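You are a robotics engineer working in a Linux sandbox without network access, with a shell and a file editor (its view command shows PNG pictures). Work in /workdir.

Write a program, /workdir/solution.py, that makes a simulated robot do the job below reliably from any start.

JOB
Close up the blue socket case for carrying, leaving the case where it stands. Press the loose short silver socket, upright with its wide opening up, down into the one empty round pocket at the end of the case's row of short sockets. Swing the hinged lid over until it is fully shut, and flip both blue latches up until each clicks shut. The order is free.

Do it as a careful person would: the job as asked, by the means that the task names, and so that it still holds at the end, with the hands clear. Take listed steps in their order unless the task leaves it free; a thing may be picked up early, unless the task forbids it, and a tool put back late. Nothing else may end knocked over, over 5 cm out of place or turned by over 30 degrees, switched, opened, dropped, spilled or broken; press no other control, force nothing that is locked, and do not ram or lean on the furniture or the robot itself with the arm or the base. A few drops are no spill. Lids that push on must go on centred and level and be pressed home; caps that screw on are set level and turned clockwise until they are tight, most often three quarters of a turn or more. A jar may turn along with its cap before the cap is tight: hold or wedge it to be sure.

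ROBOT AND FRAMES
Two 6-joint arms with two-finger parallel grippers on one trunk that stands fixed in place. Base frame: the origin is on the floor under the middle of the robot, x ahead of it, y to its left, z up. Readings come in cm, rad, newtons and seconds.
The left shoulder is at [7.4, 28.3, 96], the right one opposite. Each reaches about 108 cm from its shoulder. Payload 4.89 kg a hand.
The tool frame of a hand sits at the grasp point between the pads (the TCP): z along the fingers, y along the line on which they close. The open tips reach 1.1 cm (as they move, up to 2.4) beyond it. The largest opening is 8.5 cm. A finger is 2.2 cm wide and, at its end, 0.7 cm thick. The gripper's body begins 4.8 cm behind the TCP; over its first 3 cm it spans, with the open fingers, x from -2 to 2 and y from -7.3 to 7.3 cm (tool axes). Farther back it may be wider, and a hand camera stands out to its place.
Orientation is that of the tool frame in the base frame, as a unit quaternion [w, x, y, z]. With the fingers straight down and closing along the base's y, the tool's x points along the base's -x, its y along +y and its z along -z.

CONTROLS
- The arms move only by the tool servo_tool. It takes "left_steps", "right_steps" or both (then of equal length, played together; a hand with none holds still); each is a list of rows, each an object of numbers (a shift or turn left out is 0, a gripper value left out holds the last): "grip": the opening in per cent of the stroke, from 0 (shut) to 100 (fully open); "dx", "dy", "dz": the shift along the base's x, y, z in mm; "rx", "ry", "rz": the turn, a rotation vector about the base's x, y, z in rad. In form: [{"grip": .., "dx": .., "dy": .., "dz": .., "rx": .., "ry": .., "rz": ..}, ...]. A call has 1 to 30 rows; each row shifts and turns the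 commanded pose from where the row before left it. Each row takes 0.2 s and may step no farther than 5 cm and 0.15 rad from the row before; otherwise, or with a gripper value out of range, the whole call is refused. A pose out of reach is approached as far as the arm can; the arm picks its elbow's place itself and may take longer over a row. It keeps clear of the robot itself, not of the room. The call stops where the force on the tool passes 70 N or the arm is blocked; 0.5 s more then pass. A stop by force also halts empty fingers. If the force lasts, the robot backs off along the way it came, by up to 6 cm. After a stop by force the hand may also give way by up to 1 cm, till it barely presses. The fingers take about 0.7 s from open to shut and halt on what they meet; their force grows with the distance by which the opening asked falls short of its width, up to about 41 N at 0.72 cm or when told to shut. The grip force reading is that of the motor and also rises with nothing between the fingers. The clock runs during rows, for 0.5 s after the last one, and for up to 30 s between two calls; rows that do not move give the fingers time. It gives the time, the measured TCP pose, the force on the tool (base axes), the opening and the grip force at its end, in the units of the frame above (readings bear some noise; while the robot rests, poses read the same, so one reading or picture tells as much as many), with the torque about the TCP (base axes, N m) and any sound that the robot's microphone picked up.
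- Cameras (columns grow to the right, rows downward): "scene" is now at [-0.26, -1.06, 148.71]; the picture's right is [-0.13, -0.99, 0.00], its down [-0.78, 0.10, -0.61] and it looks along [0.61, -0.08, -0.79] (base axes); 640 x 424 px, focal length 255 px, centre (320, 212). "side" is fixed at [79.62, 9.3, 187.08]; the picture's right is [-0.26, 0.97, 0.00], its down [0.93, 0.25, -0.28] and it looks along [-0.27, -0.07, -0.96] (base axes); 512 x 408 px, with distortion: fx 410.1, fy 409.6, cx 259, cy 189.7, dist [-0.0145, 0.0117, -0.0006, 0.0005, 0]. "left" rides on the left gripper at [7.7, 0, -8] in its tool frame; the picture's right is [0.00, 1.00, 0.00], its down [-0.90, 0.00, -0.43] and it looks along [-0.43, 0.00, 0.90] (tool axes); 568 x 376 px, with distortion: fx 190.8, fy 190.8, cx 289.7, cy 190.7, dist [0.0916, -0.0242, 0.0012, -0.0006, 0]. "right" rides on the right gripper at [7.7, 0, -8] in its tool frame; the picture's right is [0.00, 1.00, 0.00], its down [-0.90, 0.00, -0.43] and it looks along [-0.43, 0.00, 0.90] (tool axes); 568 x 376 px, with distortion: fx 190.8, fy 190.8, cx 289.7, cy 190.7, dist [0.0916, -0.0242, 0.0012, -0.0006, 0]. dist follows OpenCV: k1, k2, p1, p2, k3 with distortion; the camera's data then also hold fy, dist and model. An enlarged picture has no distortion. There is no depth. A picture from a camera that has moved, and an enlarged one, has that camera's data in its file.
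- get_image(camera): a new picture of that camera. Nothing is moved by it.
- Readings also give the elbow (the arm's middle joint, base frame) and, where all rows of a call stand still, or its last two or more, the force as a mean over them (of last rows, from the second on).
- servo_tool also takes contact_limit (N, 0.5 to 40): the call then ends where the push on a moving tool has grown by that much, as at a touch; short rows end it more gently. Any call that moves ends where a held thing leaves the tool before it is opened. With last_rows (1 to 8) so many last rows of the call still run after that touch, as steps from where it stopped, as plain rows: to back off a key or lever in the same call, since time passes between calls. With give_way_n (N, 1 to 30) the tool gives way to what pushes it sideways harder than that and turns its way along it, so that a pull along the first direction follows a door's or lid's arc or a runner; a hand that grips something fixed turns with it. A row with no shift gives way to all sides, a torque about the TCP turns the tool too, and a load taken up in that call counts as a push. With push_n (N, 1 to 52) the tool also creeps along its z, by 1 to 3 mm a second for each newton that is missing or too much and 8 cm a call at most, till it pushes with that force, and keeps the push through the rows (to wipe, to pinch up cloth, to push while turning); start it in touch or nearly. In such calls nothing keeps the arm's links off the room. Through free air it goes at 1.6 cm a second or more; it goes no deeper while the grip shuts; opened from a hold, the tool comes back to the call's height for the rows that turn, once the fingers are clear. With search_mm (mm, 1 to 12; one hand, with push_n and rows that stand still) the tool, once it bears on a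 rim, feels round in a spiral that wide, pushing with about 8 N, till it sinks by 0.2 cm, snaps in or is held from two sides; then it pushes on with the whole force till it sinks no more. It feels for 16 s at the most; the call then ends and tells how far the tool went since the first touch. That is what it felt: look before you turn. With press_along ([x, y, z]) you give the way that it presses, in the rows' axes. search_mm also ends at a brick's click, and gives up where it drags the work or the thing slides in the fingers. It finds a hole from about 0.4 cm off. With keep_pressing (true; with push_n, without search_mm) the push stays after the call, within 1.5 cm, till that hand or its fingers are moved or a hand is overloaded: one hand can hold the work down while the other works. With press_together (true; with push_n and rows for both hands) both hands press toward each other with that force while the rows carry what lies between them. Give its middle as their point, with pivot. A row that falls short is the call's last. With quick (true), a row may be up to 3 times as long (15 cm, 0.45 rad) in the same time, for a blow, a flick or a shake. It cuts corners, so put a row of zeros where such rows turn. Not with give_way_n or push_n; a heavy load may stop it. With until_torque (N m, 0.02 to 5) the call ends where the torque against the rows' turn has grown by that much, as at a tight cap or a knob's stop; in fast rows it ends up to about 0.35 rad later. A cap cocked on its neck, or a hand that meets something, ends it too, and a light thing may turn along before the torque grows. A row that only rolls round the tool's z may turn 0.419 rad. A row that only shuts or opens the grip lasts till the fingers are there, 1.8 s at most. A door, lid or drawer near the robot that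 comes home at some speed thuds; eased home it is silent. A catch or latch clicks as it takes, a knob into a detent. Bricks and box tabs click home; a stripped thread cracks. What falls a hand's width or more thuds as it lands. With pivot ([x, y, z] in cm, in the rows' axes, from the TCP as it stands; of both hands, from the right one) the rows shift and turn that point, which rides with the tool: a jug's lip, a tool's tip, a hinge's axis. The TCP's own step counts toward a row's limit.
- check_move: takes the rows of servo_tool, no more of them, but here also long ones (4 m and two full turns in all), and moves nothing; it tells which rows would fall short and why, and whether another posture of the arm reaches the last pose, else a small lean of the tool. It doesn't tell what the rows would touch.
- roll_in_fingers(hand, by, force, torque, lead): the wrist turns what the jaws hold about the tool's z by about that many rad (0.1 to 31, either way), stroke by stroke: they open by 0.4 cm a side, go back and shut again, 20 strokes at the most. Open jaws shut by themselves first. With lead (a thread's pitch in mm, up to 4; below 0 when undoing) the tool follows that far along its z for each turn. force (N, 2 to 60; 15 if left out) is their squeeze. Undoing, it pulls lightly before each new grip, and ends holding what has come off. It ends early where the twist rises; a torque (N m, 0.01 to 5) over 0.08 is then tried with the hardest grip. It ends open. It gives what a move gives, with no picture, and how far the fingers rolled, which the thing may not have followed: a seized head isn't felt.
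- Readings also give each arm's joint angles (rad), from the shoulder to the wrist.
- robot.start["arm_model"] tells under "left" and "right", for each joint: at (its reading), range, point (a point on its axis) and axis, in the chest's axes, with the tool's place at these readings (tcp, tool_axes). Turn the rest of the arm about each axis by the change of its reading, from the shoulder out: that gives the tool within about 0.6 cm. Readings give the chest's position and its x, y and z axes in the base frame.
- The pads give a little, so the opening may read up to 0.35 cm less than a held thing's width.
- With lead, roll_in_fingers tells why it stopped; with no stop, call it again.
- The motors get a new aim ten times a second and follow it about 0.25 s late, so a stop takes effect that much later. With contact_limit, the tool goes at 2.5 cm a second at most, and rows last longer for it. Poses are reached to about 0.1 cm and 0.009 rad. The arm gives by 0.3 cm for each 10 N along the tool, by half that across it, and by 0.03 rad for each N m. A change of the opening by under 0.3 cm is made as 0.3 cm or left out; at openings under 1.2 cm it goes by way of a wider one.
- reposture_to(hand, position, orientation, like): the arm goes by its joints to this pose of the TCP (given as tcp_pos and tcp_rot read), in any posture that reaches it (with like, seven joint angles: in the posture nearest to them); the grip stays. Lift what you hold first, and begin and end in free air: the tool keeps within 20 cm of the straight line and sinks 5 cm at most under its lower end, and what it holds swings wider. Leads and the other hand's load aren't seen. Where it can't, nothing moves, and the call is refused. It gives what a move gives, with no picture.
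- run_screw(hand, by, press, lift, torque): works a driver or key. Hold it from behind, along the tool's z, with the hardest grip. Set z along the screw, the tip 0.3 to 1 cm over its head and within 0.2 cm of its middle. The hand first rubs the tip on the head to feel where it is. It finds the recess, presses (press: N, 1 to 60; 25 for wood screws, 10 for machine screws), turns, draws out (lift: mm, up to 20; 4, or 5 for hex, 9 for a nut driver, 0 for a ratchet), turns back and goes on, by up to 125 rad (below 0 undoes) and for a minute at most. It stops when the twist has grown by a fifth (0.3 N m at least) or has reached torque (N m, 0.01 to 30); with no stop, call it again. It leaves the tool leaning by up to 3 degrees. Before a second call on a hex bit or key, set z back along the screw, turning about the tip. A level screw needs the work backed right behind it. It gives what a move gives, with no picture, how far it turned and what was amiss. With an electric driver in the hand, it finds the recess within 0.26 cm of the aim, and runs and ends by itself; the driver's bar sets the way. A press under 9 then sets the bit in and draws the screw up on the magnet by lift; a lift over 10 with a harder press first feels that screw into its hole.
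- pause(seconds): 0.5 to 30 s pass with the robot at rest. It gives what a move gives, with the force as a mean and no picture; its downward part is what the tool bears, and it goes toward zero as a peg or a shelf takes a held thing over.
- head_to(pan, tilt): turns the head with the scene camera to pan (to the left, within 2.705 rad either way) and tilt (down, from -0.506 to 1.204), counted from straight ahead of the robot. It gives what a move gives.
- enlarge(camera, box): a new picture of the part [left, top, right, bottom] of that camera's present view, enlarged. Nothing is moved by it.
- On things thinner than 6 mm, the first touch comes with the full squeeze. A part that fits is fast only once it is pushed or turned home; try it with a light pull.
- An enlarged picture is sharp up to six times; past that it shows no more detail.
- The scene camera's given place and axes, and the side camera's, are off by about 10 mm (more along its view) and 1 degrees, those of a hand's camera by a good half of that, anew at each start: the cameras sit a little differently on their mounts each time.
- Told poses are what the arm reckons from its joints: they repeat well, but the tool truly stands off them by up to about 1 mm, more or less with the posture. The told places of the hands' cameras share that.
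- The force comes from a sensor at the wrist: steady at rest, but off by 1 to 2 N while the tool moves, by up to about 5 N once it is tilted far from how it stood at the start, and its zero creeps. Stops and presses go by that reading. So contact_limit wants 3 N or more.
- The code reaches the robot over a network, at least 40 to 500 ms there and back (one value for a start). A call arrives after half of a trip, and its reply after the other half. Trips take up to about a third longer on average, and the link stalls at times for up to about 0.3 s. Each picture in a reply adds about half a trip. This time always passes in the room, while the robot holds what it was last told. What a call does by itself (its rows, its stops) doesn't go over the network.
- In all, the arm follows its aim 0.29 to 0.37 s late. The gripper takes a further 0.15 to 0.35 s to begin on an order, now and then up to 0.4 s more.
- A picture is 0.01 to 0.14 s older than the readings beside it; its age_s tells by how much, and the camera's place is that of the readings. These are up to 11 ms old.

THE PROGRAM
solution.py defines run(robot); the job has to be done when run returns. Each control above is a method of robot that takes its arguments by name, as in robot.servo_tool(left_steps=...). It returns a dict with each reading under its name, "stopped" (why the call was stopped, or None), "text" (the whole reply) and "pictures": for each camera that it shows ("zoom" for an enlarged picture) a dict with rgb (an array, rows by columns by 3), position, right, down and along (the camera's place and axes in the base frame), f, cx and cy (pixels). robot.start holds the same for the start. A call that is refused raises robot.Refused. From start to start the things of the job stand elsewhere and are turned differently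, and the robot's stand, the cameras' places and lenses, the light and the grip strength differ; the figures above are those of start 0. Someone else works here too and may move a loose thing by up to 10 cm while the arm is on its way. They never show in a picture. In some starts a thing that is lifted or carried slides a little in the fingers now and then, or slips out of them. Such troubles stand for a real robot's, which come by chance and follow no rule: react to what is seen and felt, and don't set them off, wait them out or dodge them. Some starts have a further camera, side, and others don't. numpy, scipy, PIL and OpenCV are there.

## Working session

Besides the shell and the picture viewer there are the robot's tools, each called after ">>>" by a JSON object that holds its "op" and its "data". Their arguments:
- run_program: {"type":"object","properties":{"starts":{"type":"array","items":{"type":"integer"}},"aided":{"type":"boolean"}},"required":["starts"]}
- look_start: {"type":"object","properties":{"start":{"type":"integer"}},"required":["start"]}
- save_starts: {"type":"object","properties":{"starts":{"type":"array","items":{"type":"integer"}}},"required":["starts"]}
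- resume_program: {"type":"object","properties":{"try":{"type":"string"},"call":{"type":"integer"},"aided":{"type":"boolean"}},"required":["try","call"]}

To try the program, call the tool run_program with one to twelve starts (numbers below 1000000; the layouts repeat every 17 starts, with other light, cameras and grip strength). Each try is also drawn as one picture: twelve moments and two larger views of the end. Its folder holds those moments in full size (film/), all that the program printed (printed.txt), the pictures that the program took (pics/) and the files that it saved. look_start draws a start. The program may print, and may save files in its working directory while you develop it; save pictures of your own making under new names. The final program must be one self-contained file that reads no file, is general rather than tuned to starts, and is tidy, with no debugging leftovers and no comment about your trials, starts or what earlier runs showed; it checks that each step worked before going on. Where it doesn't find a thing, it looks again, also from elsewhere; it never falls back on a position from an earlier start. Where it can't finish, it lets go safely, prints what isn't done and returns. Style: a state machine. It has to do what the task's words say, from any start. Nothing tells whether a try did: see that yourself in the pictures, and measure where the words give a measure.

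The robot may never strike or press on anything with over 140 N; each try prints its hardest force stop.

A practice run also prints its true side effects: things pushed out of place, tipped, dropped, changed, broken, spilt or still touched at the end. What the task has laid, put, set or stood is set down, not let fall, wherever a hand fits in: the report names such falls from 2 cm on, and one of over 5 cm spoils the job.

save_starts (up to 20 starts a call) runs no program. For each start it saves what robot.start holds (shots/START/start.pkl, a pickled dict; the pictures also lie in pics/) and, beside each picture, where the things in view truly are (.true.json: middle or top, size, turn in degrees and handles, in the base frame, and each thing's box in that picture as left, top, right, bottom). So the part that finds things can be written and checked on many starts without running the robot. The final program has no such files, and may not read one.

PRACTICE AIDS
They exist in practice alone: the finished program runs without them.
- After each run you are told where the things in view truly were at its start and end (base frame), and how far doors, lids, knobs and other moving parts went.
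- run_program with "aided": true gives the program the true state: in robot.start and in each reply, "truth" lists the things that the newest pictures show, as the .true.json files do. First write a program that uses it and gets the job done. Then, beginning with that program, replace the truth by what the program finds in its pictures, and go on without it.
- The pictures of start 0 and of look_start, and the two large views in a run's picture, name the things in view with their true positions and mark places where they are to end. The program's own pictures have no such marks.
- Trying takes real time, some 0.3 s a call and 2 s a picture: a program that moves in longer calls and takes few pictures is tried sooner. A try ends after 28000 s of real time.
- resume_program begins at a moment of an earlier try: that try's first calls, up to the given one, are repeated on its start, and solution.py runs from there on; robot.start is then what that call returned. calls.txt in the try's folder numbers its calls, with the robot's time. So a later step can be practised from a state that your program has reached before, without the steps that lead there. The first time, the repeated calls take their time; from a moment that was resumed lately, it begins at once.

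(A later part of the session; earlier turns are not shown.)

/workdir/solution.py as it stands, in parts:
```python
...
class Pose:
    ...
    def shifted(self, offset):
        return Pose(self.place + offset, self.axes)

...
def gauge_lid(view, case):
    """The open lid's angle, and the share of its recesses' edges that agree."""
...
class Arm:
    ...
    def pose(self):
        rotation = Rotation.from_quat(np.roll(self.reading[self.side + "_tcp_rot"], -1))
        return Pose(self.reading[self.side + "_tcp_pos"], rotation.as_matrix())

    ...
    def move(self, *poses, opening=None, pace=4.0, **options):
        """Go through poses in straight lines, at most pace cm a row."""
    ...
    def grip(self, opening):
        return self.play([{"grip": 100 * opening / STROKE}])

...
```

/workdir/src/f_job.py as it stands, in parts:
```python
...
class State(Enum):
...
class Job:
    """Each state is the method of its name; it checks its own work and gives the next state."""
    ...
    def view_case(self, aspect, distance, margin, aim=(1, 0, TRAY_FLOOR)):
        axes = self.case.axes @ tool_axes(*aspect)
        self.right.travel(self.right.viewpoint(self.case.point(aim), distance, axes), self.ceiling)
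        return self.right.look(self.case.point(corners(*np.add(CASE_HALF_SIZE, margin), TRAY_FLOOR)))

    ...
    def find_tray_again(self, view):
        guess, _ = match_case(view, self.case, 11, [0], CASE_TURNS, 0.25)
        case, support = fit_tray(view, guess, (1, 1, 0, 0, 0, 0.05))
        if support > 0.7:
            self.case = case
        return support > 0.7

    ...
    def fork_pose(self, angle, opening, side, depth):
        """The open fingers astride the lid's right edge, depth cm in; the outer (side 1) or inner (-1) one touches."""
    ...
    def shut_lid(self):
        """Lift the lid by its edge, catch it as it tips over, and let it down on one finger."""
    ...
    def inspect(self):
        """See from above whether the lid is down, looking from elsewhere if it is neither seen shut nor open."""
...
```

```bash
cd /workdir && sed -n 331,700p src/f_job.py; cat dev.py
```

```text
            return self.let_go()
        view = arm.look(self.case.point(over + corners(4.5, 4.5) - X))
        case, support = fit_pocket(view, self.case)
        if support < 0.4:
            self.set_down(pick_axes)
            return State.FIND_CASE
        if not self.see_held_socket(view) or not self.insert_socket(case.point(POCKET)):
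            return self.set_down(pick_axes) if self.holds_socket() else self.let_go()
        self.let_go(2 * SOCKET_RADIUS + 0.9)
        return State.PRESS_SOCKET

    def insert_socket(self, pocket):
        """Lower the socket into the pocket till the fingertips near its neighbours; feel for it if it meets the rim."""
        arm = self.right
        arm.move(self.upright_pose(at_height(pocket, self.bench + TRAY_FLOOR + 0.4)))
        sink = arm.tip_height - self.bench - TRAY_TOP
        inside = self.upright_pose(at_height(pocket, (arm.pose @ self.held).point(-MOUTH)[2] - sink))
        if self.holds_socket() and not arm.move(inside, pace=0.3, contact_limit=4) and self.holds_socket():
            arm.play([{}] * 3, push_n=6, search_mm=5, press_along=[0, 0, -1])
            if arm.pose.place[2] > inside.place[2] + 0.2:
                return False
            arm.move(Pose(at_height(arm.pose.place, inside.place[2]), inside.axes))
        return self.holds_socket()

    def press_socket(self):
        """Press on the socket's rim with the fingertips, then check its height and see that it stands in the pocket."""
        arm, rim = self.right, self.case.point(SEATED + MOUTH)
        axes = arm.reaching_axes(rim)
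        arm.travel(tips_at(rim + 2.5 * Z, axes, PRESS_OPENING), rim[2] + 5)
        arm.grip(PRESS_OPENING)
        arm.move(tips_at(rim - 0.9 * Z, axes, PRESS_OPENING), pace=0.25, contact_limit=12)
        height = arm.tip_height - rim[2]
        arm.move(tips_at(rim + 5 * Z, axes, PRESS_OPENING))
        arm.grip(PICK_OPENING)
        self.socket = Pose(self.case.point(SEATED + max(height, 0) * Z))
        if self.see_socket(2) > 0.4:
            return State.CHECK_POCKET
        self.seated = abs(height) < 0.4
        if not self.seated:
            return State.FREE_SOCKET
        self.case = self.case.shifted(height * Z)
        return State.SHUT_LID

    # ------------------------------------------------------------ the lid

    def fork_pose(self, angle, opening, side, depth):
        """The open fingers astride the lid's right edge, depth cm in; the outer (side 1) or inner (-1) one touches."""
        degrees = np.degrees(angle)
        outward, normal = turn(Y, angle) @ -X, turn(Y, angle) @ Z
        along = unit(np.array([np.interp(degrees, [60, 110], [0, 0.1]), 1,
                               -np.interp(degrees, [10, 60, 110], [1, 0.5, 0.45])]))
        across = unit(normal - (normal @ along) * along)
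        edge = HINGE - CASE_HALF_SIZE[1] * Y + 12.5 * outward + (LID_OUTSIDE + 0.2 if side > 0 else LID_INSIDE) * normal
        axes = np.array([np.cross(along, across), -across, along]).T
        return self.case @ tips_at(edge + depth * along - side * opening / 2 * across, axes, opening)

    def shut_lid(self):
        """Lift the lid by its edge, catch it as it tips over, and let it down on one finger."""
        arm = self.right
        view = self.view_case((1.4, 0.5), 27, margin=6)
        if not self.find_tray_again(view):
            return State.INSPECT
        angle, support = gauge_lid(view, self.case)
        if support < 0.5:
            return State.SHUT_LID
        astride = self.fork_pose(angle + 0.06, 5.5, 1, 2.5)
        aside = astride.shifted(self.case.axes @ [0, -5, 0])
        arm.move(aside.shifted(self.case.axes @ [-4, -1, 8]), aside, opening=5.5)
        if not arm.move(astride, contact_limit=5):
            arm.move(aside)
            return State.SHUT_LID
        arm.move(*(self.fork_pose(a, 5.5, 1, 2.5) for a in np.linspace(angle + 0.04, np.radians(104), 14)))
        arm.grip(3.7)
        arm.move(*(self.fork_pose(a, 3.7, -1, 2.2) for a in np.radians(np.linspace(95, 65, 10))))
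        arm.grip(7)
        arm.move(*(self.fork_pose(np.radians(a), 7, -1, np.interp(a, [7, 50], [1.1, 2.2])) for a in np.linspace(55, 7, 16)))
        seam = self.fork_pose(0, 7, -1, 0)
        arm.move(seam.shifted(self.case.axes @ [0, 0.8, 0.5]))
        arm.move(*(seam.shifted(self.case.axes @ [0, d, d - 0.45]) for d in np.linspace(0.75, -0.3, 28)))
        arm.move(seam.shifted(self.case.axes @ [0, -8, 4]))
        return State.INSPECT

    def inspect(self):
        """See from above whether the lid is down, looking from elsewhere if it is neither seen shut nor open."""
        for aspect, distance in (((0.1, 0.27), 31), ((0.4, 0.2), 36)):
            view = self.view_case(aspect, distance, margin=5)
            guess, _ = match_case(view, self.case, 11, [0], CASE_TURNS, 0.25, shut=True)
            case, support = fit_shut_case(view, guess)
            self.shut = support > 0.7
            if self.shut:
                return self.latch_task(view, case)
            if self.find_tray_again(view):
                return State.SHUT_LID
        return State.FIND_CASE

    def latch_task(self, view, case):
        """The state that follows on a view of the shut case. A latch is done once it has clicked and lies flat."""
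        if np.abs(case.point(TRAY_CORNERS) - self.case.point(TRAY_CORNERS)).max() > 0.5:
            self.case = case
        self.open_latches = [side for side, pivot in LATCH_PIVOTS.items()
                             if side in self.open_latches or gauge_latch(view, self.case, pivot) > 0.4]
        return State.CLOSE_LATCHES if self.open_latches else State.DONE

    # ------------------------------------------------------------ the latches

    def close_latches(self):
        """Hold the lid down with the right hand while the left flips the latches up."""
        arm, top = self.right, self.case.point([2, -3, SHUT_HEIGHT])
        axes = tool_axes(self.case.yaw + 0.8, 0.35)
        arm.travel(tips_at(top + 2.5 * Z, axes, 0), self.ceiling, opening=0)
        arm.move(tips_at(top - 0.5 * Z, axes, 0), pace=0.25, contact_limit=4)
        arm.play([{}] * 3, push_n=12, press_along=[0, 0, -1], keep_pressing=True)
        self.shut = abs(arm.tip_height - top[2]) < 0.4
        if self.shut:
            self.open_latches = [side for side in self.open_latches if not self.flip_latch(LATCH_PIVOTS[side])]
            self.park(self.left)
        arm.move(arm.pose.shifted(5 * Z))
        arm.grip(STROKE)
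        return State.INSPECT

    def flip_latch(self, pivot):
        """Swing a latch up with the upper edge of the shut fingertips and push it until it clicks."""
        arm, axes = self.left, tool_axes(0, np.radians(50))

        def touching(degrees, radius, ahead=0.0, above=0.0):
            edge = pivot + radius * turn(Y, -np.radians(degrees)) @ Z + [ahead, 0, above]
            return self.case @ tips_at(edge + FINGER_HALF_WIDTH * axes[:, 0], axes, 0)

        clicks = arm.clicks
        arm.travel(touching(130, 3.3, ahead=-4), self.bench + 6, opening=0)
        if arm.move(touching(130, 3.3), *(touching(a, 2.5) for a in range(110, 29, -10)), contact_limit=8):
            for ahead in np.arange(0.3, 1.6, 0.2):
                if arm.clicks > clicks or not arm.move(touching(30, 2.5, ahead), contact_limit=10):
                    break
        arm.move(arm.pose.shifted(self.case.axes @ [-4, 0, 0]))
        return arm.clicks > clicks


def run(robot):
    Job(robot).run()


# ==== DEV
import sys, pickle, time as _time
np.set_printoptions(precision=2, suppress=True, linewidth=200)
_log = open('log.txt', 'w', buffering=1)
def L(*a): print(*a, file=_log)
class Spy:
    def __init__(s, robot):
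        s.r = robot; s.Refused = robot.Refused; s.start = dict(robot.start); s.n = 0; s.truth = {}; s.last = dict(robot.start)
        if 'scene' not in s.start.get('pictures', {}):
            s.start['pictures'] = {c: robot.get_image(camera=c)['pictures'][c] for c in ('left', 'right', 'scene')}
            if 'arm_model' not in s.start: s.start['arm_model'] = pickle.load(open('/workdir/shots/0/start.pkl', 'rb'))['arm_model']
    def __getattr__(s, name):
        def call(**k):
            o = getattr(s.r, name)(**k); s.n += 1; s.last.update(o)
            who = [f.f_code.co_name for f, _ in __import__('traceback').walk_stack(sys._getframe()) if f.f_code.co_name not in ('call', 'grip', 'play', 'travel', 'move', 'run', 'look', 'wrapped', '<module>')][0]
            if name == 'servo_tool':
                h = 'left' if 'left_steps' in k else 'right'
                L(s.n, who, h[0], 't%.0f' % o['time_s'], o[h + '_tcp_pos'], 'F', o[h + '_contact_force'], 'op', o[h + '_opening'], o[h + '_finger_force'], (o['stopped'] or '')[:90])
                for l in o['text'].split('\n'):
                    if not l.startswith(('time_s', 'left_', 'right_', 'chest', 'head', 'left j', 'right j', 'stopped')): L('    >>', l[:200])
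            for cam, pic in o.get('pictures', {}).items():
                pickle.dump(dict(pic=pic, who=who, read={a: b for a, b in s.last.items() if a not in ('pictures', 'arm_model')}), open('p%03d.pkl' % s.n, 'wb'))
                T = {t['name']: t for t in o.get('truth', [])}; s.truth.update(T)
                L(s.n, who, 'PIC', [t.get('now', (t.get('centre'), t.get('tilt'))) for n, t in sorted(T.items()) if n in ('19 mm socket', 'socket case', 'socket case lid') or 'latch' in n])
            return o
        return call
def _short(v):
    if isinstance(v, Pose): return 'P(%s yaw %.1f up %s)' % (v.place, np.degrees(v.yaw), v.z[:2] if v.z[2] > .99 else v.z)
    if isinstance(v, (tuple, list)): return '(' + ', '.join(_short(a) for a in v[:3]) + ')'
    if isinstance(v, (float, np.floating)): return '%.3f' % v
    if isinstance(v, np.ndarray) and v.ndim == 2: return '%d pts %s' % (len(v), v.mean(axis=0) if len(v) else '')
    if isinstance(v, np.ndarray): return np.array2string(v, precision=3)
    return str(v)
_depth = [0]
def _watch(f):
    def wrapped(*a, **k):
        t = _time.process_time(); _depth[0] += 1; v = f(*a, **k); _depth[0] -= 1
        if not _depth[0]: L('   =', f.__name__, _short(v), '%.1fs' % (_time.process_time() - t))
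        return v
    return wrapped
for _n in list(globals()):
    if _n.startswith(('fit_', 'match_', 'gauge_', 'scan_', 'changed_', 'silver_')) and _n != 'fit_edges': globals()[_n] = _watch(globals()[_n])
for _s in State:
    if hasattr(Job, _s.name.lower()):
        def _st(f):
            def wrapped(self):
                L('##', f.__name__); return f(self)
            return wrapped
        setattr(Job, _s.name.lower(), _st(getattr(Job, _s.name.lower())))
def run(robot):
    spy = Spy(robot); job = Job(spy)
    if 'dev_main' in globals(): return dev_main(job, spy)
    job.run(); robot.head_to(pan=2.0, tilt=-0.4); robot.get_image(camera='scene'); robot.get_image(camera='right')
```

```bash
cd /workdir && cat x6.py && cat sm.py && ls runs | tail -12 && awk 'length > 120 {print FILENAME": "FNR": "length}' src/*.py
```

```text
def dev_main(job, spy):
    arm = job.right; arm.play([{}])
    job.case = Pose([64.19, 13.05, 78.01], turn(Z, np.radians(0.5)))
    seam = job.fork_pose(0, 7, -1, 0)
    at = lambda d, x=0: seam.shifted(job.case.axes @ [x, d, d - 0.45])
    arm.move(*(at(d) for d in np.linspace(0.75, 0.4, 10)))
    for d in np.arange(0.4, -0.15, -0.03):
        o = spy.r.get_image(camera='right')
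        T = {t['name']: t for t in o['truth']}
        L('STEP %.2f' % d, arm.pose.place - seam.place, arm.reading['right_contact_force'], T['socket case lid'].get('now'), T['socket case']['centre'] if 'socket case' in T else '', 'thud' in arm.reading['text'] + o['text'])
        if d > 0.2 and d < 0.24 or abs(d - 0.1) < 0.01: pickle.dump(spy.r.enlarge(camera='right', box=[60, 150, 300, 376])['pictures']['zoom'], open('z%02d.pkl' % (d * 100), 'wb'))
        arm.play([dict(dy=-0.3, dz=-0.3)])
    finish(job, spy)
import sys,re,numpy as np
# margins of each run on one line
for d in sys.argv[1:]:
    t=open(d+'/log.txt').read()
    def v(name,sec=None):
        s=t
        if sec: s=''.join(x for x in t.split('## ') if x.startswith(sec))
        r=re.findall(r'= %s \(.*, (\S+)\) \S+s'%name,s); return min(map(float,r)) if r else -1
    st=re.findall(r'## (\w+)',t); std=['find_case','find_socket','pick_socket','place_socket','press_socket','shut_lid','inspect','close_latches','inspect']
    head=re.search(r'= match_case \(.*, (\S+)\)',t).group(1); spread=re.findall(r'= fit_mount \(.*, (\S+)\) \S+s',t)[-1]
    pl=re.findall(r'place_socket PIC \[\(\[([^\]]*)\], (\d+)',t)
    print(d[5:],'head',head,'tray %.2f'%v('fit_tray'),'spr',spread,'pick m %.2f f %.2f'%(v('match_socket','pick'),v('fit_mouth','pick')),'pock %.2f held %.2f'%(v('fit_pocket'),v('fit_mouth','place')),
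      'press %.2f'%v('fit_mouth','press'),'lid %.2f shut %.2f'%(v('gauge_lid'),v('fit_shut_case')),'ex',t.count('examine PIC'),'z',[p[0].split()[-1]+'/'+p[1] for p in pl],'THUD'*t.count('thud'),'SLIP'*t.count('left the tool'),'SEARCH'*(t.count('insert_socket r')>2*len(pl)),'' if st==std else [s.replace('_socket','') for s in st])
034_start1005
034_start1006
034_start1007
034_start1008
034_start1009
034_start1010
034_start1011
034_start1012
034_start1013
035_start1006
036_start1006
037_start1006
src/f_job.py: 406: 124
```

```bash
cd /workdir && python3 - <<'E'
p='src/f_job.py'; s=open(p).read()
old=s[s.index("        arm.move(*(self.fork_pose(np.radians(a), 7, -1"):s.index("        arm.move(seam.shifted(self.case.axes @ [0, -8, 4]))")]
new='''        descent = zip(np.radians(np.linspace(55, 7, 16)), np.linspace(2.3, 1.1, 16).clip(max=2.2))
        arm.move(*(self.fork_pose(a, 7, -1, depth) for a, depth in descent))
        seam = self.fork_pose(0, 7, -1, 0)
        arm.move(*(seam.shifted(self.case.axes @ [0, depth, depth - lower]) for depth, lower in ((0.8, 0.3),)))
        arm.move(seam.shifted(self.case.axes @ [0, 0.4, -0.05]), pace=0.06)
        arm.move(seam.shifted(self.case.axes @ [0, -0.1, -0.55]), pace=0.012)
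'''
new='''        arm.move(*(self.fork_pose(np.radians(a), 7, -1, np.interp(a, [7, 50], [1.1, 2.2]))
                   for a in np.linspace(55, 7, 16)))
        seam = self.fork_pose(0, 7, -1, 0)
        arm.move(seam.shifted(self.case.axes @ [0, 0.8, 0.5]))
        for depth, pace in ((0.4, 0.06), (-0.1, 0.012), (-0.3, 0.06)):
            arm.move(seam.shifted(self.case.axes @ [0, depth, depth - 0.45]), pace=pace)
'''
s=s.replace(old,new); open(p,'w').write(s)
E
sed -n '/def shut_lid/,/return State.INSPECT$/p;' src/f_job.py | head -5; grep -n "0.012" -B8 -A4 src/f_job.py; cat src/*.py dev.py > solution.py
```

```text
    def shut_lid(self):
        """Lift the lid by its edge, catch it as it tips over, and let it down on one finger."""
        arm = self.right
        view = self.view_case((1.4, 0.5), 27, margin=6)
        if not self.find_tray_again(view):
402-        arm.move(*(self.fork_pose(a, 5.5, 1, 2.5) for a in np.linspace(angle + 0.04, np.radians(104), 14)))
403-        arm.grip(3.7)
404-        arm.move(*(self.fork_pose(a, 3.7, -1, 2.2) for a in np.radians(np.linspace(95, 65, 10))))
405-        arm.grip(7)
406-        arm.move(*(self.fork_pose(np.radians(a), 7, -1, np.interp(a, [7, 50], [1.1, 2.2]))
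407-                   for a in np.linspace(55, 7, 16)))
408-        seam = self.fork_pose(0, 7, -1, 0)
409-        arm.move(seam.shifted(self.case.axes @ [0, 0.8, 0.5]))
410:        for depth, pace in ((0.4, 0.06), (-0.1, 0.012), (-0.3, 0.06)):
411-            arm.move(seam.shifted(self.case.axes @ [0, depth, depth - 0.45]), pace=pace)
412-        arm.move(seam.shifted(self.case.axes @ [0, -8, 4]))
413-        return State.INSPECT
414-
```

>>> {"op": "run_program", "data": {"starts": [1006], "aided": true}}

```text
start 1006: the program ran to its end; ended at 153 s after 78 calls; force stops 0; side effects: none; picture: runs/038_start1006/film.png
truly, at the start (base frame, cm): 19 mm socket middle [75.0, -21.4, 79.3], turned -3.0 degrees; 19 mm socket pocket top [70.6, 2.4, 78.6], turned -47.0 degrees; socket case lid middle [81.3, 13.2, 84.0], turned to 147.7 degrees (shut 0.0, open 181.0); left case latch middle [53.4, 22.0, 79.4], turned to 80.8 degrees (shut 0.0, open 85.0); right case latch middle [53.5, 4.0, 79.4], turned to 80.8 degrees (shut 0.0, open 85.0)
truly, at the end (base frame, cm): 19 mm socket middle [70.6, 2.5, 79.9], turned -6.0 degrees; 19 mm socket pocket top [70.7, 2.5, 78.6], turned -47.0 degrees; socket case lid middle [64.2, 13.0, 82.6], turned to -0.0 degrees (shut 0.0, open 181.0); left case latch middle [55.1, 22.1, 81.1], turned to 0.0 degrees (shut 0.0, open 85.0); right case latch middle [55.3, 4.1, 81.1], turned to 0.0 degrees (shut 0.0, open 85.0)
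truly, parts that move: socket case lid turns from 0 (shut) to 181 (open) degrees: 147.7 at the start, -0 to 147.7 on the way, -0 at the end; left case latch turns from 0 (shut) to 85 (open) degrees: 80.8 at the start, 0 to 81.1 on the way, 0 at the end; right case latch turns from 0 (shut) to 85 (open) degrees: 80.8 at the start, 0 to 81 on the way, 0 at the end; fourth gear turns from 0 (shut) to 360 (open) degrees: 0.5 at the start, 0.5 to 0.5 on the way, 0.5 at the end
The socket is seated and the case is latched.
```

```bash
cd /workdir && python3 sm.py runs/038*; grep -A3 "shut_lid r" runs/038_start1006/log.txt | tail -22 | cut -c1-170
```

```text
038_start1006 head 0.773 tray 0.95 spr 0.023 pick m 0.51 f 0.84 pock 0.80 held 0.95 press 0.92 lid 0.97 shut 1.00 ex 1 z ['83.1/0']    
38 shut_lid r t58 [84.14, -3.32, 86.08] F [-2.0, 0.2, 1.5] op 5.48 0.0 
39 shut_lid r t61 [84.14, 1.6, 86.09] F [-2.5, 0.0, 1.1] op 5.48 0.0 
40 shut_lid r t65 [76.29, 0.83, 92.41] F [-1.4, -0.7, 1.2] op 5.51 0.6 
41 shut_lid r t66 [76.32, 0.82, 92.4] F [-1.2, -0.6, 1.4] op 3.71 0.1 
42 shut_lid r t69 [69.64, 0.12, 92.91] F [-2.6, -0.5, 0.8] op 3.71 0.2 
43 shut_lid r t71 [69.63, 0.13, 92.91] F [-2.8, 0.1, 0.6] op 7.05 1.0 
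44 shut_lid r t75 [61.15, 1.86, 85.29] F [-2.4, -0.5, -0.6] op 7.05 0.4 
45 shut_lid r t76 [60.55, 1.82, 85.03] F [-1.5, -3.0, -1.5] op 7.08 2.0 
46 shut_lid r t79 [60.44, 1.61, 84.57] F [-2.1, 0.0, -0.3] op 6.99 0.3 
47 shut_lid r t86 [60.45, 1.34, 84.29] F [-1.6, 1.4, 1.8] op 6.99 0.1 
48 shut_lid r t92 [60.46, 1.05, 83.95] F [-1.9, 0.0, 0.7] op 6.99 0.1 
49 shut_lid r t95 [60.44, 0.94, 83.97] F [-1.8, 0.1, 0.8] op 6.99 0.1 
50 shut_lid r t96 [60.44, 0.85, 83.78] F [-1.9, 0.0, 0.8] op 6.99 0.0 
51 shut_lid r t98 [60.66, -6.94, 88.56] F [-1.4, -0.1, 0.6] op 6.99 0.1 
## inspect
52 view_case r t104 [62.33, 12.8, 103.0] F [-0.6, 0.5, 0.8] op 6.99 0.1 
53 view_case PIC [([70.6, 2.5, 79.9], 0), 81.0, 81.0, ([64.2, 13.2, 79.3], 0), -0.0]
```

>>> {"op": "run_program", "data": {"starts": [1001,1008,1010,1013], "aided": true}}

```text
start 1001: the program ran to its end; ended at 164 s after 77 calls; force stops 0; side effects: none; picture: runs/039_start1001/film.png
truly, at the start (base frame, cm): 19 mm socket middle [70.5, -29.0, 79.3], turned -112.0 degrees; 19 mm socket pocket top [70.6, 2.4, 78.6], turned -47.0 degrees; socket case lid middle [81.3, 13.2, 84.0], turned to 147.7 degrees (shut 0.0, open 181.0); left case latch middle [53.4, 22.0, 79.4], turned to 80.8 degrees (shut 0.0, open 85.0); right case latch middle [53.5, 4.0, 79.4], turned to 80.8 degrees (shut 0.0, open 85.0)
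truly, at the end (base frame, cm): 19 mm socket middle [70.6, 2.5, 79.9], turned -108.0 degrees; 19 mm socket pocket top [70.7, 2.4, 78.6], turned -47.0 degrees; socket case lid middle [64.2, 13.0, 82.6], turned to -0.0 degrees (shut 0.0, open 181.0); left case latch middle [55.1, 22.1, 81.1], turned to 0.0 degrees (shut 0.0, open 85.0); right case latch middle [55.3, 4.1, 81.1], turned to 0.0 degrees (shut 0.0, open 85.0)
truly, parts that move: socket case lid turns from 0 (shut) to 181 (open) degrees: 147.7 at the start, -0 to 147.7 on the way, -0 at the end; left case latch turns from 0 (shut) to 85 (open) degrees: 80.8 at the start, 0 to 81.1 on the way, 0 at the end; right case latch turns from 0 (shut) to 85 (open) degrees: 80.8 at the start, 0 to 81 on the way, 0 at the end; fourth gear turns from 0 (shut) to 360 (open) degrees: 0.5 at the start, 0.5 to 0.5 on the way, 0.5 at the end; synchro sleeve slides from -5 (shut) to 5 (open) mm: 0.1 at the start, 0.1 to 0.1 on the way, 0.1 at the end; third gear turns from 0 (shut) to 360 (open) degrees: 0.3 at the start, 0.3 to 0.3 on the way, 0.3 at the end
The socket is seated and the case is latched.

start 1008: the program ran to its end; ended at 151 s after 78 calls; force stops 0; side effects: none; picture: runs/039_start1008/film.png
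truly, at the start (base frame, cm): 19 mm socket middle [80.9, -20.5, 79.3], turned -25.0 degrees; 19 mm socket pocket top [75.6, -2.6, 78.6], turned -47.0 degrees; socket case lid middle [86.3, 8.2, 84.0], turned to 147.7 degrees (shut 0.0, open 181.0); left case latch middle [58.4, 17.0, 79.4], turned to 80.8 degrees (shut 0.0, open 85.0); right case latch middle [58.5, -1.0, 79.4], turned to 80.8 degrees (shut 0.0, open 85.0)
truly, at the end (base frame, cm): 19 mm socket middle [75.7, -2.6, 79.9], turned -21.0 degrees; 19 mm socket pocket top [75.6, -2.6, 78.6], turned -47.0 degrees; socket case lid middle [69.2, 8.0, 82.6], turned to -0.0 degrees (shut 0.0, open 181.0); left case latch middle [60.1, 17.1, 81.1], turned to 0.0 degrees (shut 0.0, open 85.0); right case latch middle [60.3, -0.9, 81.1], turned to 0.0 degrees (shut 0.0, open 85.0)
truly, parts that move: socket case lid turns from 0 (shut) to 181 (open) degrees: 147.7 at the start, -0 to 147.7 on the way, -0 at the end; left case latch turns from 0 (shut) to 85 (open) degrees: 80.8 at the start, 0 to 81.1 on the way, 0 at the end; right case latch turns from 0 (shut) to 85 (open) degrees: 80.8 at the start, 0 to 81 on the way, 0 at the end
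The socket is seated and the case is latched.

start 1010: the program ran to its end; ended at 177 s after 92 calls; force stops 0; side effects: none; picture: runs/039_start1010/film.png
truly, at the start (base frame, cm): 19 mm socket middle [77.4, -11.2, 79.3], turned -171.0 degrees; 19 mm socket pocket top [75.6, 2.4, 78.6], turned -47.0 degrees; socket case lid middle [86.3, 13.2, 84.0], turned to 147.7 degrees (shut 0.0, open 181.0); left case latch middle [58.4, 22.0, 79.4], turned to 80.8 degrees (shut 0.0, open 85.0); right case latch middle [58.5, 4.0, 79.4], turned to 80.8 degrees (shut 0.0, open 85.0)
truly, at the end (base frame, cm): 19 mm socket middle [75.7, 2.4, 79.9], turned -163.0 degrees; 19 mm socket pocket top [75.6, 2.4, 78.6], turned -47.0 degrees; socket case lid middle [69.2, 13.0, 82.6], turned to -0.0 degrees (shut 0.0, open 181.0); left case latch middle [60.1, 22.1, 81.1], turned to 0.0 degrees (shut 0.0, open 85.0); right case latch middle [60.3, 4.1, 81.1], turned to 0.0 degrees (shut 0.0, open 85.0)
truly, parts that move: socket case lid turns from 0 (shut) to 181 (open) degrees: 147.7 at the start, -0 to 147.7 on the way, -0 at the end; left case latch turns from 0 (shut) to 85 (open) degrees: 80.8 at the start, 0 to 81.1 on the way, 0 at the end; right case latch turns from 0 (shut) to 85 (open) degrees: 80.8 at the start, 0 to 81 on the way, 0 at the end
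The socket is seated and the case is latched.

start 1013: the program ran to its end; ended at 151 s after 76 calls; force stops 0; side effects: none; picture: runs/039_start1013/film.png
truly, at the start (base frame, cm): 19 mm socket middle [93.0, -34.0, 79.3], turned -83.0 degrees; 19 mm socket pocket top [75.6, -2.6, 78.6], turned -47.0 degrees; socket case lid middle [86.3, 8.2, 84.0], turned to 147.7 degrees (shut 0.0, open 181.0); left case latch middle [58.4, 17.0, 79.4], turned to 80.8 degrees (shut 0.0, open 85.0); right case latch middle [58.5, -1.0, 79.4], turned to 80.8 degrees (shut 0.0, open 85.0); 8 mm deep socket middle [70.4, 19.2, 79.6], turned -89.0 degrees; 8 mm socket middle [75.4, 19.5, 79.9], turned -89.0 degrees; 9 mm deep socket middle [70.4, 14.3, 79.6], turned -90.0 degrees; 9 mm socket middle [75.4, 17.0, 79.9], turned -89.0 degrees; 10 mm deep socket middle [70.4, 11.7, 79.6], turned -90.0 degrees
truly, at the end (base frame, cm): 19 mm socket middle [75.7, -2.5, 79.9], turned -82.0 degrees; 19 mm socket pocket top [75.6, -2.6, 78.6], turned -47.0 degrees; socket case lid middle [69.2, 8.0, 82.6], turned to -0.0 degrees (shut 0.0, open 181.0); left case latch middle [60.1, 17.1, 81.1], turned to 0.0 degrees (shut 0.0, open 85.0); right case latch middle [60.3, -0.9, 81.1], turned to 0.0 degrees (shut 0.0, open 85.0)
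truly, parts that move: socket case lid turns from 0 (shut) to 181 (open) degrees: 147.7 at the start, -0 to 147.7 on the way, -0 at the end; left case latch turns from 0 (shut) to 85 (open) degrees: 80.8 at the start, 0 to 81.1 on the way, 0 at the end; right case latch turns from 0 (shut) to 85 (open) degrees: 80.8 at the start, 0 to 81 on the way, 0 at the end; fourth gear turns from 0 (shut) to 360 (open) degrees: 0.5 at the start, 0.5 to 0.5 on the way, 0.5 at the end; synchro sleeve slides from -5 (shut) to 5 (open) mm: 0.1 at the start, 0.1 to 0.1 on the way, 0.1 at the end
The socket is seated and the case is latched.
```

```bash
cd /workdir && python3 sm.py runs/039*; grep -B3 -A3 "thud" runs/039*/log.txt | cut -c1-190
```

```text
039_start1001 head 0.741 tray 0.91 spr 0.029 pick m 0.42 f 0.83 pock 0.78 held 0.88 press 0.92 lid 0.98 shut 1.00 ex 1 z ['83.0/0']    
039_start1008 head 0.753 tray 0.94 spr 0.019 pick m 0.46 f 0.95 pock 0.81 held 0.93 press 0.98 lid 0.98 shut 0.99 ex 1 z ['83.0/0'] THUD   
039_start1010 head 0.725 tray 0.95 spr 0.018 pick m 0.51 f 0.92 pock 0.76 held 0.86 press 0.93 lid 0.98 shut 1.00 ex 2 z ['82.9/0']  SLIP  ['find_case', 'find', 'pick', 'place', 'find', 'pick', 'place', 'press', 'shut_lid', 'inspect', 'close_latches', 'inspect']
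039_start1013 head 0.746 tray 0.92 spr 0.020 pick m 0.45 f 0.92 pock 0.87 held 0.92 press 0.99 lid 0.97 shut 1.00 ex 1 z ['83.0/0']    
runs/039_start1008/log.txt-46 shut_lid r t78 [65.39, -3.29, 84.61] F [1.2, -0.2, -0.6] op 7.05 0.1 
runs/039_start1008/log.txt-47 shut_lid r t84 [65.4, -3.58, 84.28] F [1.1, 0.6, 0.4] op 7.05 0.1 
runs/039_start1008/log.txt-48 shut_lid r t91 [65.43, -3.88, 83.99] F [1.0, -0.2, -1.1] op 7.05 0.2 
runs/039_start1008/log.txt:    >> heard: thud
runs/039_start1008/log.txt-49 shut_lid r t94 [65.43, -4.02, 83.9] F [0.7, 0.0, -1.1] op 7.05 0.1 
runs/039_start1008/log.txt-50 shut_lid r t95 [65.48, -4.01, 83.89] F [1.0, 0.3, -0.8] op 7.05 0.1 
runs/039_start1008/log.txt-51 shut_lid r t96 [65.54, -8.23, 86.46] F [0.4, 0.0, -0.9] op 7.05 0.1 
```

```bash
cd /workdir && cat src/*.py > tmp/clean.py && python3 -m pyflakes tmp/clean.py; python3 - <<'E'
import re,ast,collections
s=open('/workdir/tmp/clean.py').read()
t=ast.parse(s)
names=collections.Counter(re.findall(r'[A-Za-z_]\w*',s))
defs=[n.name for n in ast.walk(t) if isinstance(n,(ast.FunctionDef,ast.ClassDef))]+[n.id for n in ast.walk(t) if isinstance(n,ast.Name) and isinstance(n.ctx,ast.Store)]
print([d for d in set(defs) if names[d]<2])
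print([(i+1,len(l)) for i,l in enumerate(s.split('\n')) if len(l)>120], len(s.split('\n')))
E
sed -n '/^5[0-3] /p' runs/039_start1008/log.txt | cut -c1-200; sed -n '49,54p' runs/039_start1008/calls.txt | cut -c1-200
```

```text
['check_pocket', 'place_socket', 'free_socket', '__matmul__', 'close_latches', 'right_socket', 'fetch_socket', 'find_case', 'inspect', 'find_socket', 'pick_socket', 'shut_lid', 'press_socket']
[] 1037
50 shut_lid r t95 [65.48, -4.01, 83.89] F [1.0, 0.3, -0.8] op 7.05 0.1 
51 shut_lid r t96 [65.54, -8.23, 86.46] F [0.4, 0.0, -0.9] op 7.05 0.1 
52 view_case r t102 [67.53, 7.81, 103.09] F [-0.6, 0.1, -0.4] op 7.05 0.0 
53 view_case PIC [([75.7, -2.6, 79.9], 0), 81.0, 81.0, ([69.2, 8.2, 79.3], 0), -0.0]
49 93.5 s servo_tool
50 94.6 s servo_tool
51 95.8 s servo_tool
52 102.1 s servo_tool
53 102.2 s enlarge
54 104.8 s servo_tool
python3.13: No module named pyflakes
```

```bash
cd /workdir && sed -n '/^46 /,/^53 /p' runs/039_start1008/log.txt | cut -c1-200; for r in runs/034* runs/039*; do echo $r $(grep "shut_lid r" $r/log.txt | tail -2 | sed 's/shut_lid r//; s/F .*//' | tr '\n' ' '); done
```

```text
46 shut_lid r t78 [65.39, -3.29, 84.61] F [1.2, -0.2, -0.6] op 7.05 0.1 
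47 shut_lid r t84 [65.4, -3.58, 84.28] F [1.1, 0.6, 0.4] op 7.05 0.1 
48 shut_lid r t91 [65.43, -3.88, 83.99] F [1.0, -0.2, -1.1] op 7.05 0.2 
    >> heard: thud
49 shut_lid r t94 [65.43, -4.02, 83.9] F [0.7, 0.0, -1.1] op 7.05 0.1 
50 shut_lid r t95 [65.48, -4.01, 83.89] F [1.0, 0.3, -0.8] op 7.05 0.1 
51 shut_lid r t96 [65.54, -8.23, 86.46] F [0.4, 0.0, -0.9] op 7.05 0.1 
    >> right hand out of reach, approached as far as the arm can: row 2 (row 2: joint 6 at its end (1 is at the shoulder); short by 1.1 cm and 0.017 rad)
## inspect
52 view_case r t102 [67.53, 7.81, 103.09] F [-0.6, 0.1, -0.4] op 7.05 0.0 
53 view_case PIC [([75.7, -2.6, 79.9], 0), 81.0, 81.0, ([69.2, 8.2, 79.3], 0), -0.0]
runs/034_start1002 46 t80 [70.49, 6.0, 83.93] 47 t81 [70.64, -1.84, 88.5]
runs/034_start1003 60 t108 [60.48, 0.95, 83.88] 61 t109 [60.61, -6.84, 88.51]
runs/034_start1004 46 t92 [70.53, 0.94, 83.82] 47 t94 [70.63, -6.68, 88.63]
runs/034_start1005 46 t100 [65.53, 0.78, 83.82] 47 t101 [65.61, -6.97, 88.46]
runs/034_start1006 46 t83 [60.41, 0.89, 83.86] 47 t84 [60.55, -6.92, 88.55]
runs/034_start1007 46 t80 [70.47, 0.95, 83.86] 47 t81 [70.53, -6.76, 88.6]
runs/034_start1008 46 t82 [65.42, -3.94, 83.87] 47 t83 [65.52, -8.15, 86.47]
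runs/034_start1009 46 t82 [65.48, -3.95, 83.84] 47 t83 [65.52, -8.17, 86.48]
runs/034_start1010 60 t106 [65.53, 0.97, 83.95] 61 t108 [65.56, -6.78, 88.61]
runs/034_start1011 46 t97 [65.48, 5.93, 83.86] 47 t98 [65.6, -1.77, 88.56]
runs/034_start1012 72 t120 [60.42, -3.98, 83.83] 73 t122 [60.55, -8.2, 86.39]
runs/034_start1013 46 t85 [65.54, -4.15, 83.91] 47 t86 [65.59, -8.34, 86.55]
runs/039_start1001 50 t105 [60.53, 0.76, 83.81] 51 t106 [60.48, -6.88, 88.54]
runs/039_start1008 50 t95 [65.48, -4.01, 83.89] 51 t96 [65.54, -8.23, 86.46]
runs/039_start1010 64 t118 [65.57, 1.0, 83.91] 65 t119 [65.6, -6.84, 88.55]
runs/039_start1013 50 t99 [65.62, -4.16, 83.86] 51 t100 [65.56, -8.27, 86.51]
```

```bash
cd /workdir && grep -B1 "out of reach" runs/03[2349]*/log.txt | grep -v "^--" | sed 's/^runs\///; s/\/log.txt//; s/right hand out of reach, approached as far as the arm can://' | cut -c1-150
```

```text
032_start5-47 shut_lid r t104 [65.58, -8.2, 86.47] F [0.4, 0.3, 0.4] op 7.04 0.1 
032_start5:    >>  row 2 (row 2: joint 6 at its end (1 is at the shoulder); short by 1.2 cm and 0.017 rad)
034_start1008-47 shut_lid r t83 [65.52, -8.15, 86.47] F [0.8, -0.4, -1.3] op 7.05 0.1 
034_start1008:    >>  row 2 (row 2: joint 6 at its end (1 is at the shoulder); short by 1.1 cm and 0.017 rad)
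034_start1009-47 shut_lid r t83 [65.52, -8.17, 86.48] F [0.6, 1.1, -0.8] op 7.05 0.0 
034_start1009:    >>  row 2 (row 2: joint 6 at its end (1 is at the shoulder); short by 1.1 cm and 0.017 rad)
034_start1012-73 shut_lid r t122 [60.55, -8.2, 86.39] F [0.3, -0.6, 0.1] op 7.08 0.1 
034_start1012:    >>  row 2 (row 2: joint 6 at its end (1 is at the shoulder); short by 1.1 cm and 0.0 rad)
034_start1013-47 shut_lid r t86 [65.59, -8.34, 86.55] F [-1.0, -0.4, -0.3] op 7.04 0.0 
034_start1013:    >>  row 2 (row 2: joint 6 at its end (1 is at the shoulder); short by 1.2 cm and 0.017 rad)
039_start1008-51 shut_lid r t96 [65.54, -8.23, 86.46] F [0.4, 0.0, -0.9] op 7.05 0.1 
039_start1008:    >>  row 2 (row 2: joint 6 at its end (1 is at the shoulder); short by 1.1 cm and 0.017 rad)
039_start1013-51 shut_lid r t100 [65.56, -8.27, 86.51] F [-1.1, -0.6, -0.2] op 7.04 0.1 
039_start1013:    >>  row 2 (row 2: joint 6 at its end (1 is at the shoulder); short by 1.2 cm and 0.017 rad)
```

```bash
cd /workdir && python3 - <<'E'
p='src/f_job.py'; s=open(p).read()
old=s[s.index("    def shut_lid(self):"):s.index("    def inspect(self):")]
new='''    def shut_lid(self):
        """Measure how far the lid stands open, put the fingers astride its edge and swing it over."""
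        arm = self.right
        view = self.view_case((1.4, 0.5), 27, margin=6)
        if not self.find_tray_again(view):
            return State.INSPECT
        angle, support = gauge_lid(view, self.case)
        if support < 0.5:
            return State.SHUT_LID
        astride = self.fork_pose(angle + 0.06, 5.5, 1, 2.5)
        aside = astride.shifted(self.case.axes @ [0, -5, 0])
        arm.move(aside.shifted(self.case.axes @ [-4, -1, 8]), aside, opening=5.5)
        if not arm.move(astride, contact_limit=5):
            arm.move(aside)
            return State.SHUT_LID
        if self.swing_lid(angle):
            self.leave_seam()
        arm.move(arm.pose.shifted(self.case.axes @ [0, -3.5, 2.5]))
        return State.INSPECT

    def swing_lid(self, angle):
        """Lift the lid, catch it as it tips over, and let it down till only a fingertip holds it ajar."""
        def stroke(degrees, opening, side, depths):
            depths = np.interp(degrees, [7, 50], depths)
            return arm.move(*(self.fork_pose(a, opening, side, d) for a, d in zip(np.radians(degrees), depths)))

        arm = self.right
        return (stroke(np.linspace(np.degrees(angle + 0.04), 104, 14), 5.5, 1, (2.5, 2.5))
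                and arm.grip(3.7) and stroke(np.linspace(95, 65, 10), 3.7, -1, (2.2, 2.2))
                and arm.grip(7) and stroke(np.linspace(55, 7, 16), 7, -1, (1.1, 2.2)))

    def leave_seam(self):
        """Draw the fingertip out from under the lid like a wedge, slowest where the lid comes home."""
        seam = self.fork_pose(0, 7, -1, 0)
        for depth, height, pace in ((0.8, 0.5, 4), (0.4, -0.05, 0.06), (-0.1, -0.55, 0.012)):
            if not self.right.move(seam.shifted(self.case.axes @ [0, depth, height]), pace=pace):
                break

'''
s=s.replace(old,new); open(p,'w').write(s)
E
cat > x7.py <<'E'
_pick = Job.pick_socket; _n = [0]
def _moved(self):
    # act as if the socket had stood 8 cm elsewhere when it was seen
    _n[0] += 1
    if _n[0] == 1: self.socket = self.socket.shifted(np.array([-5.0, -6.0, 0]))
    elif _n[0] == 2: self.socket = self.socket.shifted(np.array([1.8, -1.5, 0]))
    return _pick(self)
Job.pick_socket = _moved
E
cat src/*.py dev.py x7.py > solution.py; awk 'length > 120 {print FILENAME": "FNR": "length}' src/*.py
```

```text
(no output)
```

>>> {"op": "run_program", "data": {"starts": [1008], "aided": true}}

```text
start 1008: the program ran to its end; ended at 165 s after 89 calls; force stops 0; side effects: none; picture: runs/040_start1008/film.png
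truly, at the start (base frame, cm): 19 mm socket middle [80.9, -20.5, 79.3], turned -25.0 degrees; 19 mm socket pocket top [75.6, -2.6, 78.6], turned -47.0 degrees; socket case lid middle [86.3, 8.2, 84.0], turned to 147.7 degrees (shut 0.0, open 181.0); left case latch middle [58.4, 17.0, 79.4], turned to 80.8 degrees (shut 0.0, open 85.0); right case latch middle [58.5, -1.0, 79.4], turned to 80.8 degrees (shut 0.0, open 85.0)
truly, at the end (base frame, cm): 19 mm socket middle [75.7, -2.5, 79.9], turned -22.0 degrees; 19 mm socket pocket top [75.7, -2.5, 78.6], turned -47.0 degrees; socket case lid middle [69.2, 8.0, 82.6], turned to -0.0 degrees (shut 0.0, open 181.0); left case latch middle [60.1, 17.1, 81.1], turned to 0.0 degrees (shut 0.0, open 85.0); right case latch middle [60.3, -0.9, 81.1], turned to 0.0 degrees (shut 0.0, open 85.0)
truly, parts that move: socket case lid turns from 0 (shut) to 181 (open) degrees: 147.7 at the start, -0 to 147.7 on the way, -0 at the end; left case latch turns from 0 (shut) to 85 (open) degrees: 80.8 at the start, 0 to 81.1 on the way, 0 at the end; right case latch turns from 0 (shut) to 85 (open) degrees: 80.8 at the start, 0 to 81 on the way, 0 at the end
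The socket is seated and the case is latched.
```

```bash
cd /workdir && python3 sm.py runs/040*; grep -c "out of reach" runs/040*/log.txt; grep -E "swing|stroke|leave_seam|shut_lid r|thud" runs/040*/log.txt | cut -c1-120
```

```text
040_start1008 head 0.760 tray 0.94 spr 0.017 pick m 0.10 f 0.42 pock 0.77 held 0.94 press 0.95 lid 0.98 shut 1.00 ex 3 z ['83.1/0']    ['find_case', 'find', 'pick', 'find', 'pick', 'find', 'pick', 'place', 'press', 'shut_lid', 'inspect', 'close_latches', 'inspect']
0
50 shut_lid r t71 [89.14, -8.21, 86.13] F [1.5, -0.7, -1.5] op 5.53 0.0 
51 shut_lid r t74 [89.15, -3.32, 86.21] F [1.5, -1.2, -2.0] op 5.53 0.1 
52 stroke r t78 [81.25, -3.95, 92.46] F [2.1, -1.5, -2.6] op 5.53 0.9 
53 swing_lid r t79 [81.27, -3.95, 92.47] F [2.4, -1.7, -1.8] op 3.76 0.8 
54 stroke r t82 [74.55, -4.77, 92.9] F [1.3, -1.3, -1.9] op 3.76 0.6 
55 swing_lid r t84 [74.54, -4.77, 92.89] F [1.4, -1.2, -2.2] op 7.05 0.1 
56 stroke r t88 [66.19, -3.01, 85.28] F [1.2, -1.1, -2.6] op 7.09 1.0 
57 leave_seam r t89 [65.47, -2.97, 85.06] F [1.5, -3.9, -3.0] op 7.12 1.9 
58 leave_seam r t92 [65.44, -3.19, 84.63] F [0.8, -0.9, -2.1] op 7.05 0.8 
59 leave_seam r t99 [65.44, -3.47, 84.3] F [1.2, 1.3, 0.7] op 7.05 0.0 
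60 leave_seam r t105 [65.43, -3.77, 84.05] F [1.3, 0.0, 1.4] op 7.09 0.0 
61 leave_seam r t109 [65.44, -3.94, 83.89] F [0.5, 0.0, -0.9] op 7.05 0.0 
62 shut_lid r t110 [65.48, -7.41, 86.33] F [1.2, -0.1, -1.4] op 7.05 0.0 
```

View /workdir/runs/040_start1008/film.png

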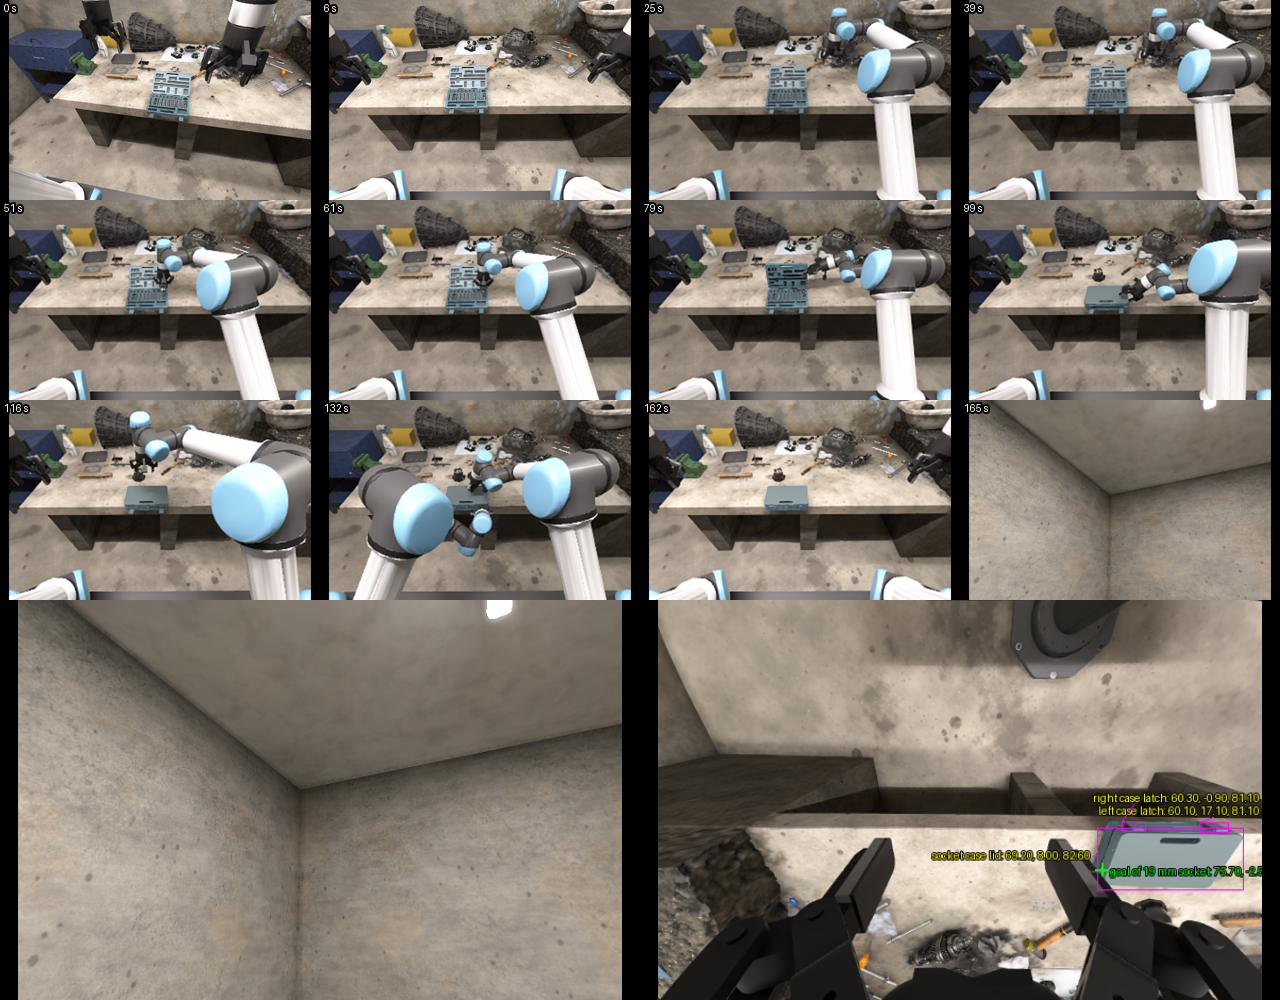

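```bash
cd /workdir && cat src/*.py > solution.py && python3 -c "import ast;ast.parse(open('solution.py').read())" && grep -nE "open\(|pickle|truth|DEV|print\(" solution.py; wc -l solution.py; md5sum solution.py
```

```text
625:                print("A move was refused:", refusal)
658:        print("Not done: " + ", ".join(undone) + "." if undone else "The socket is seated and the case is latched.")
1046 solution.py
c3fb8574cad803cc14f2c87a9ae67065  solution.py
```

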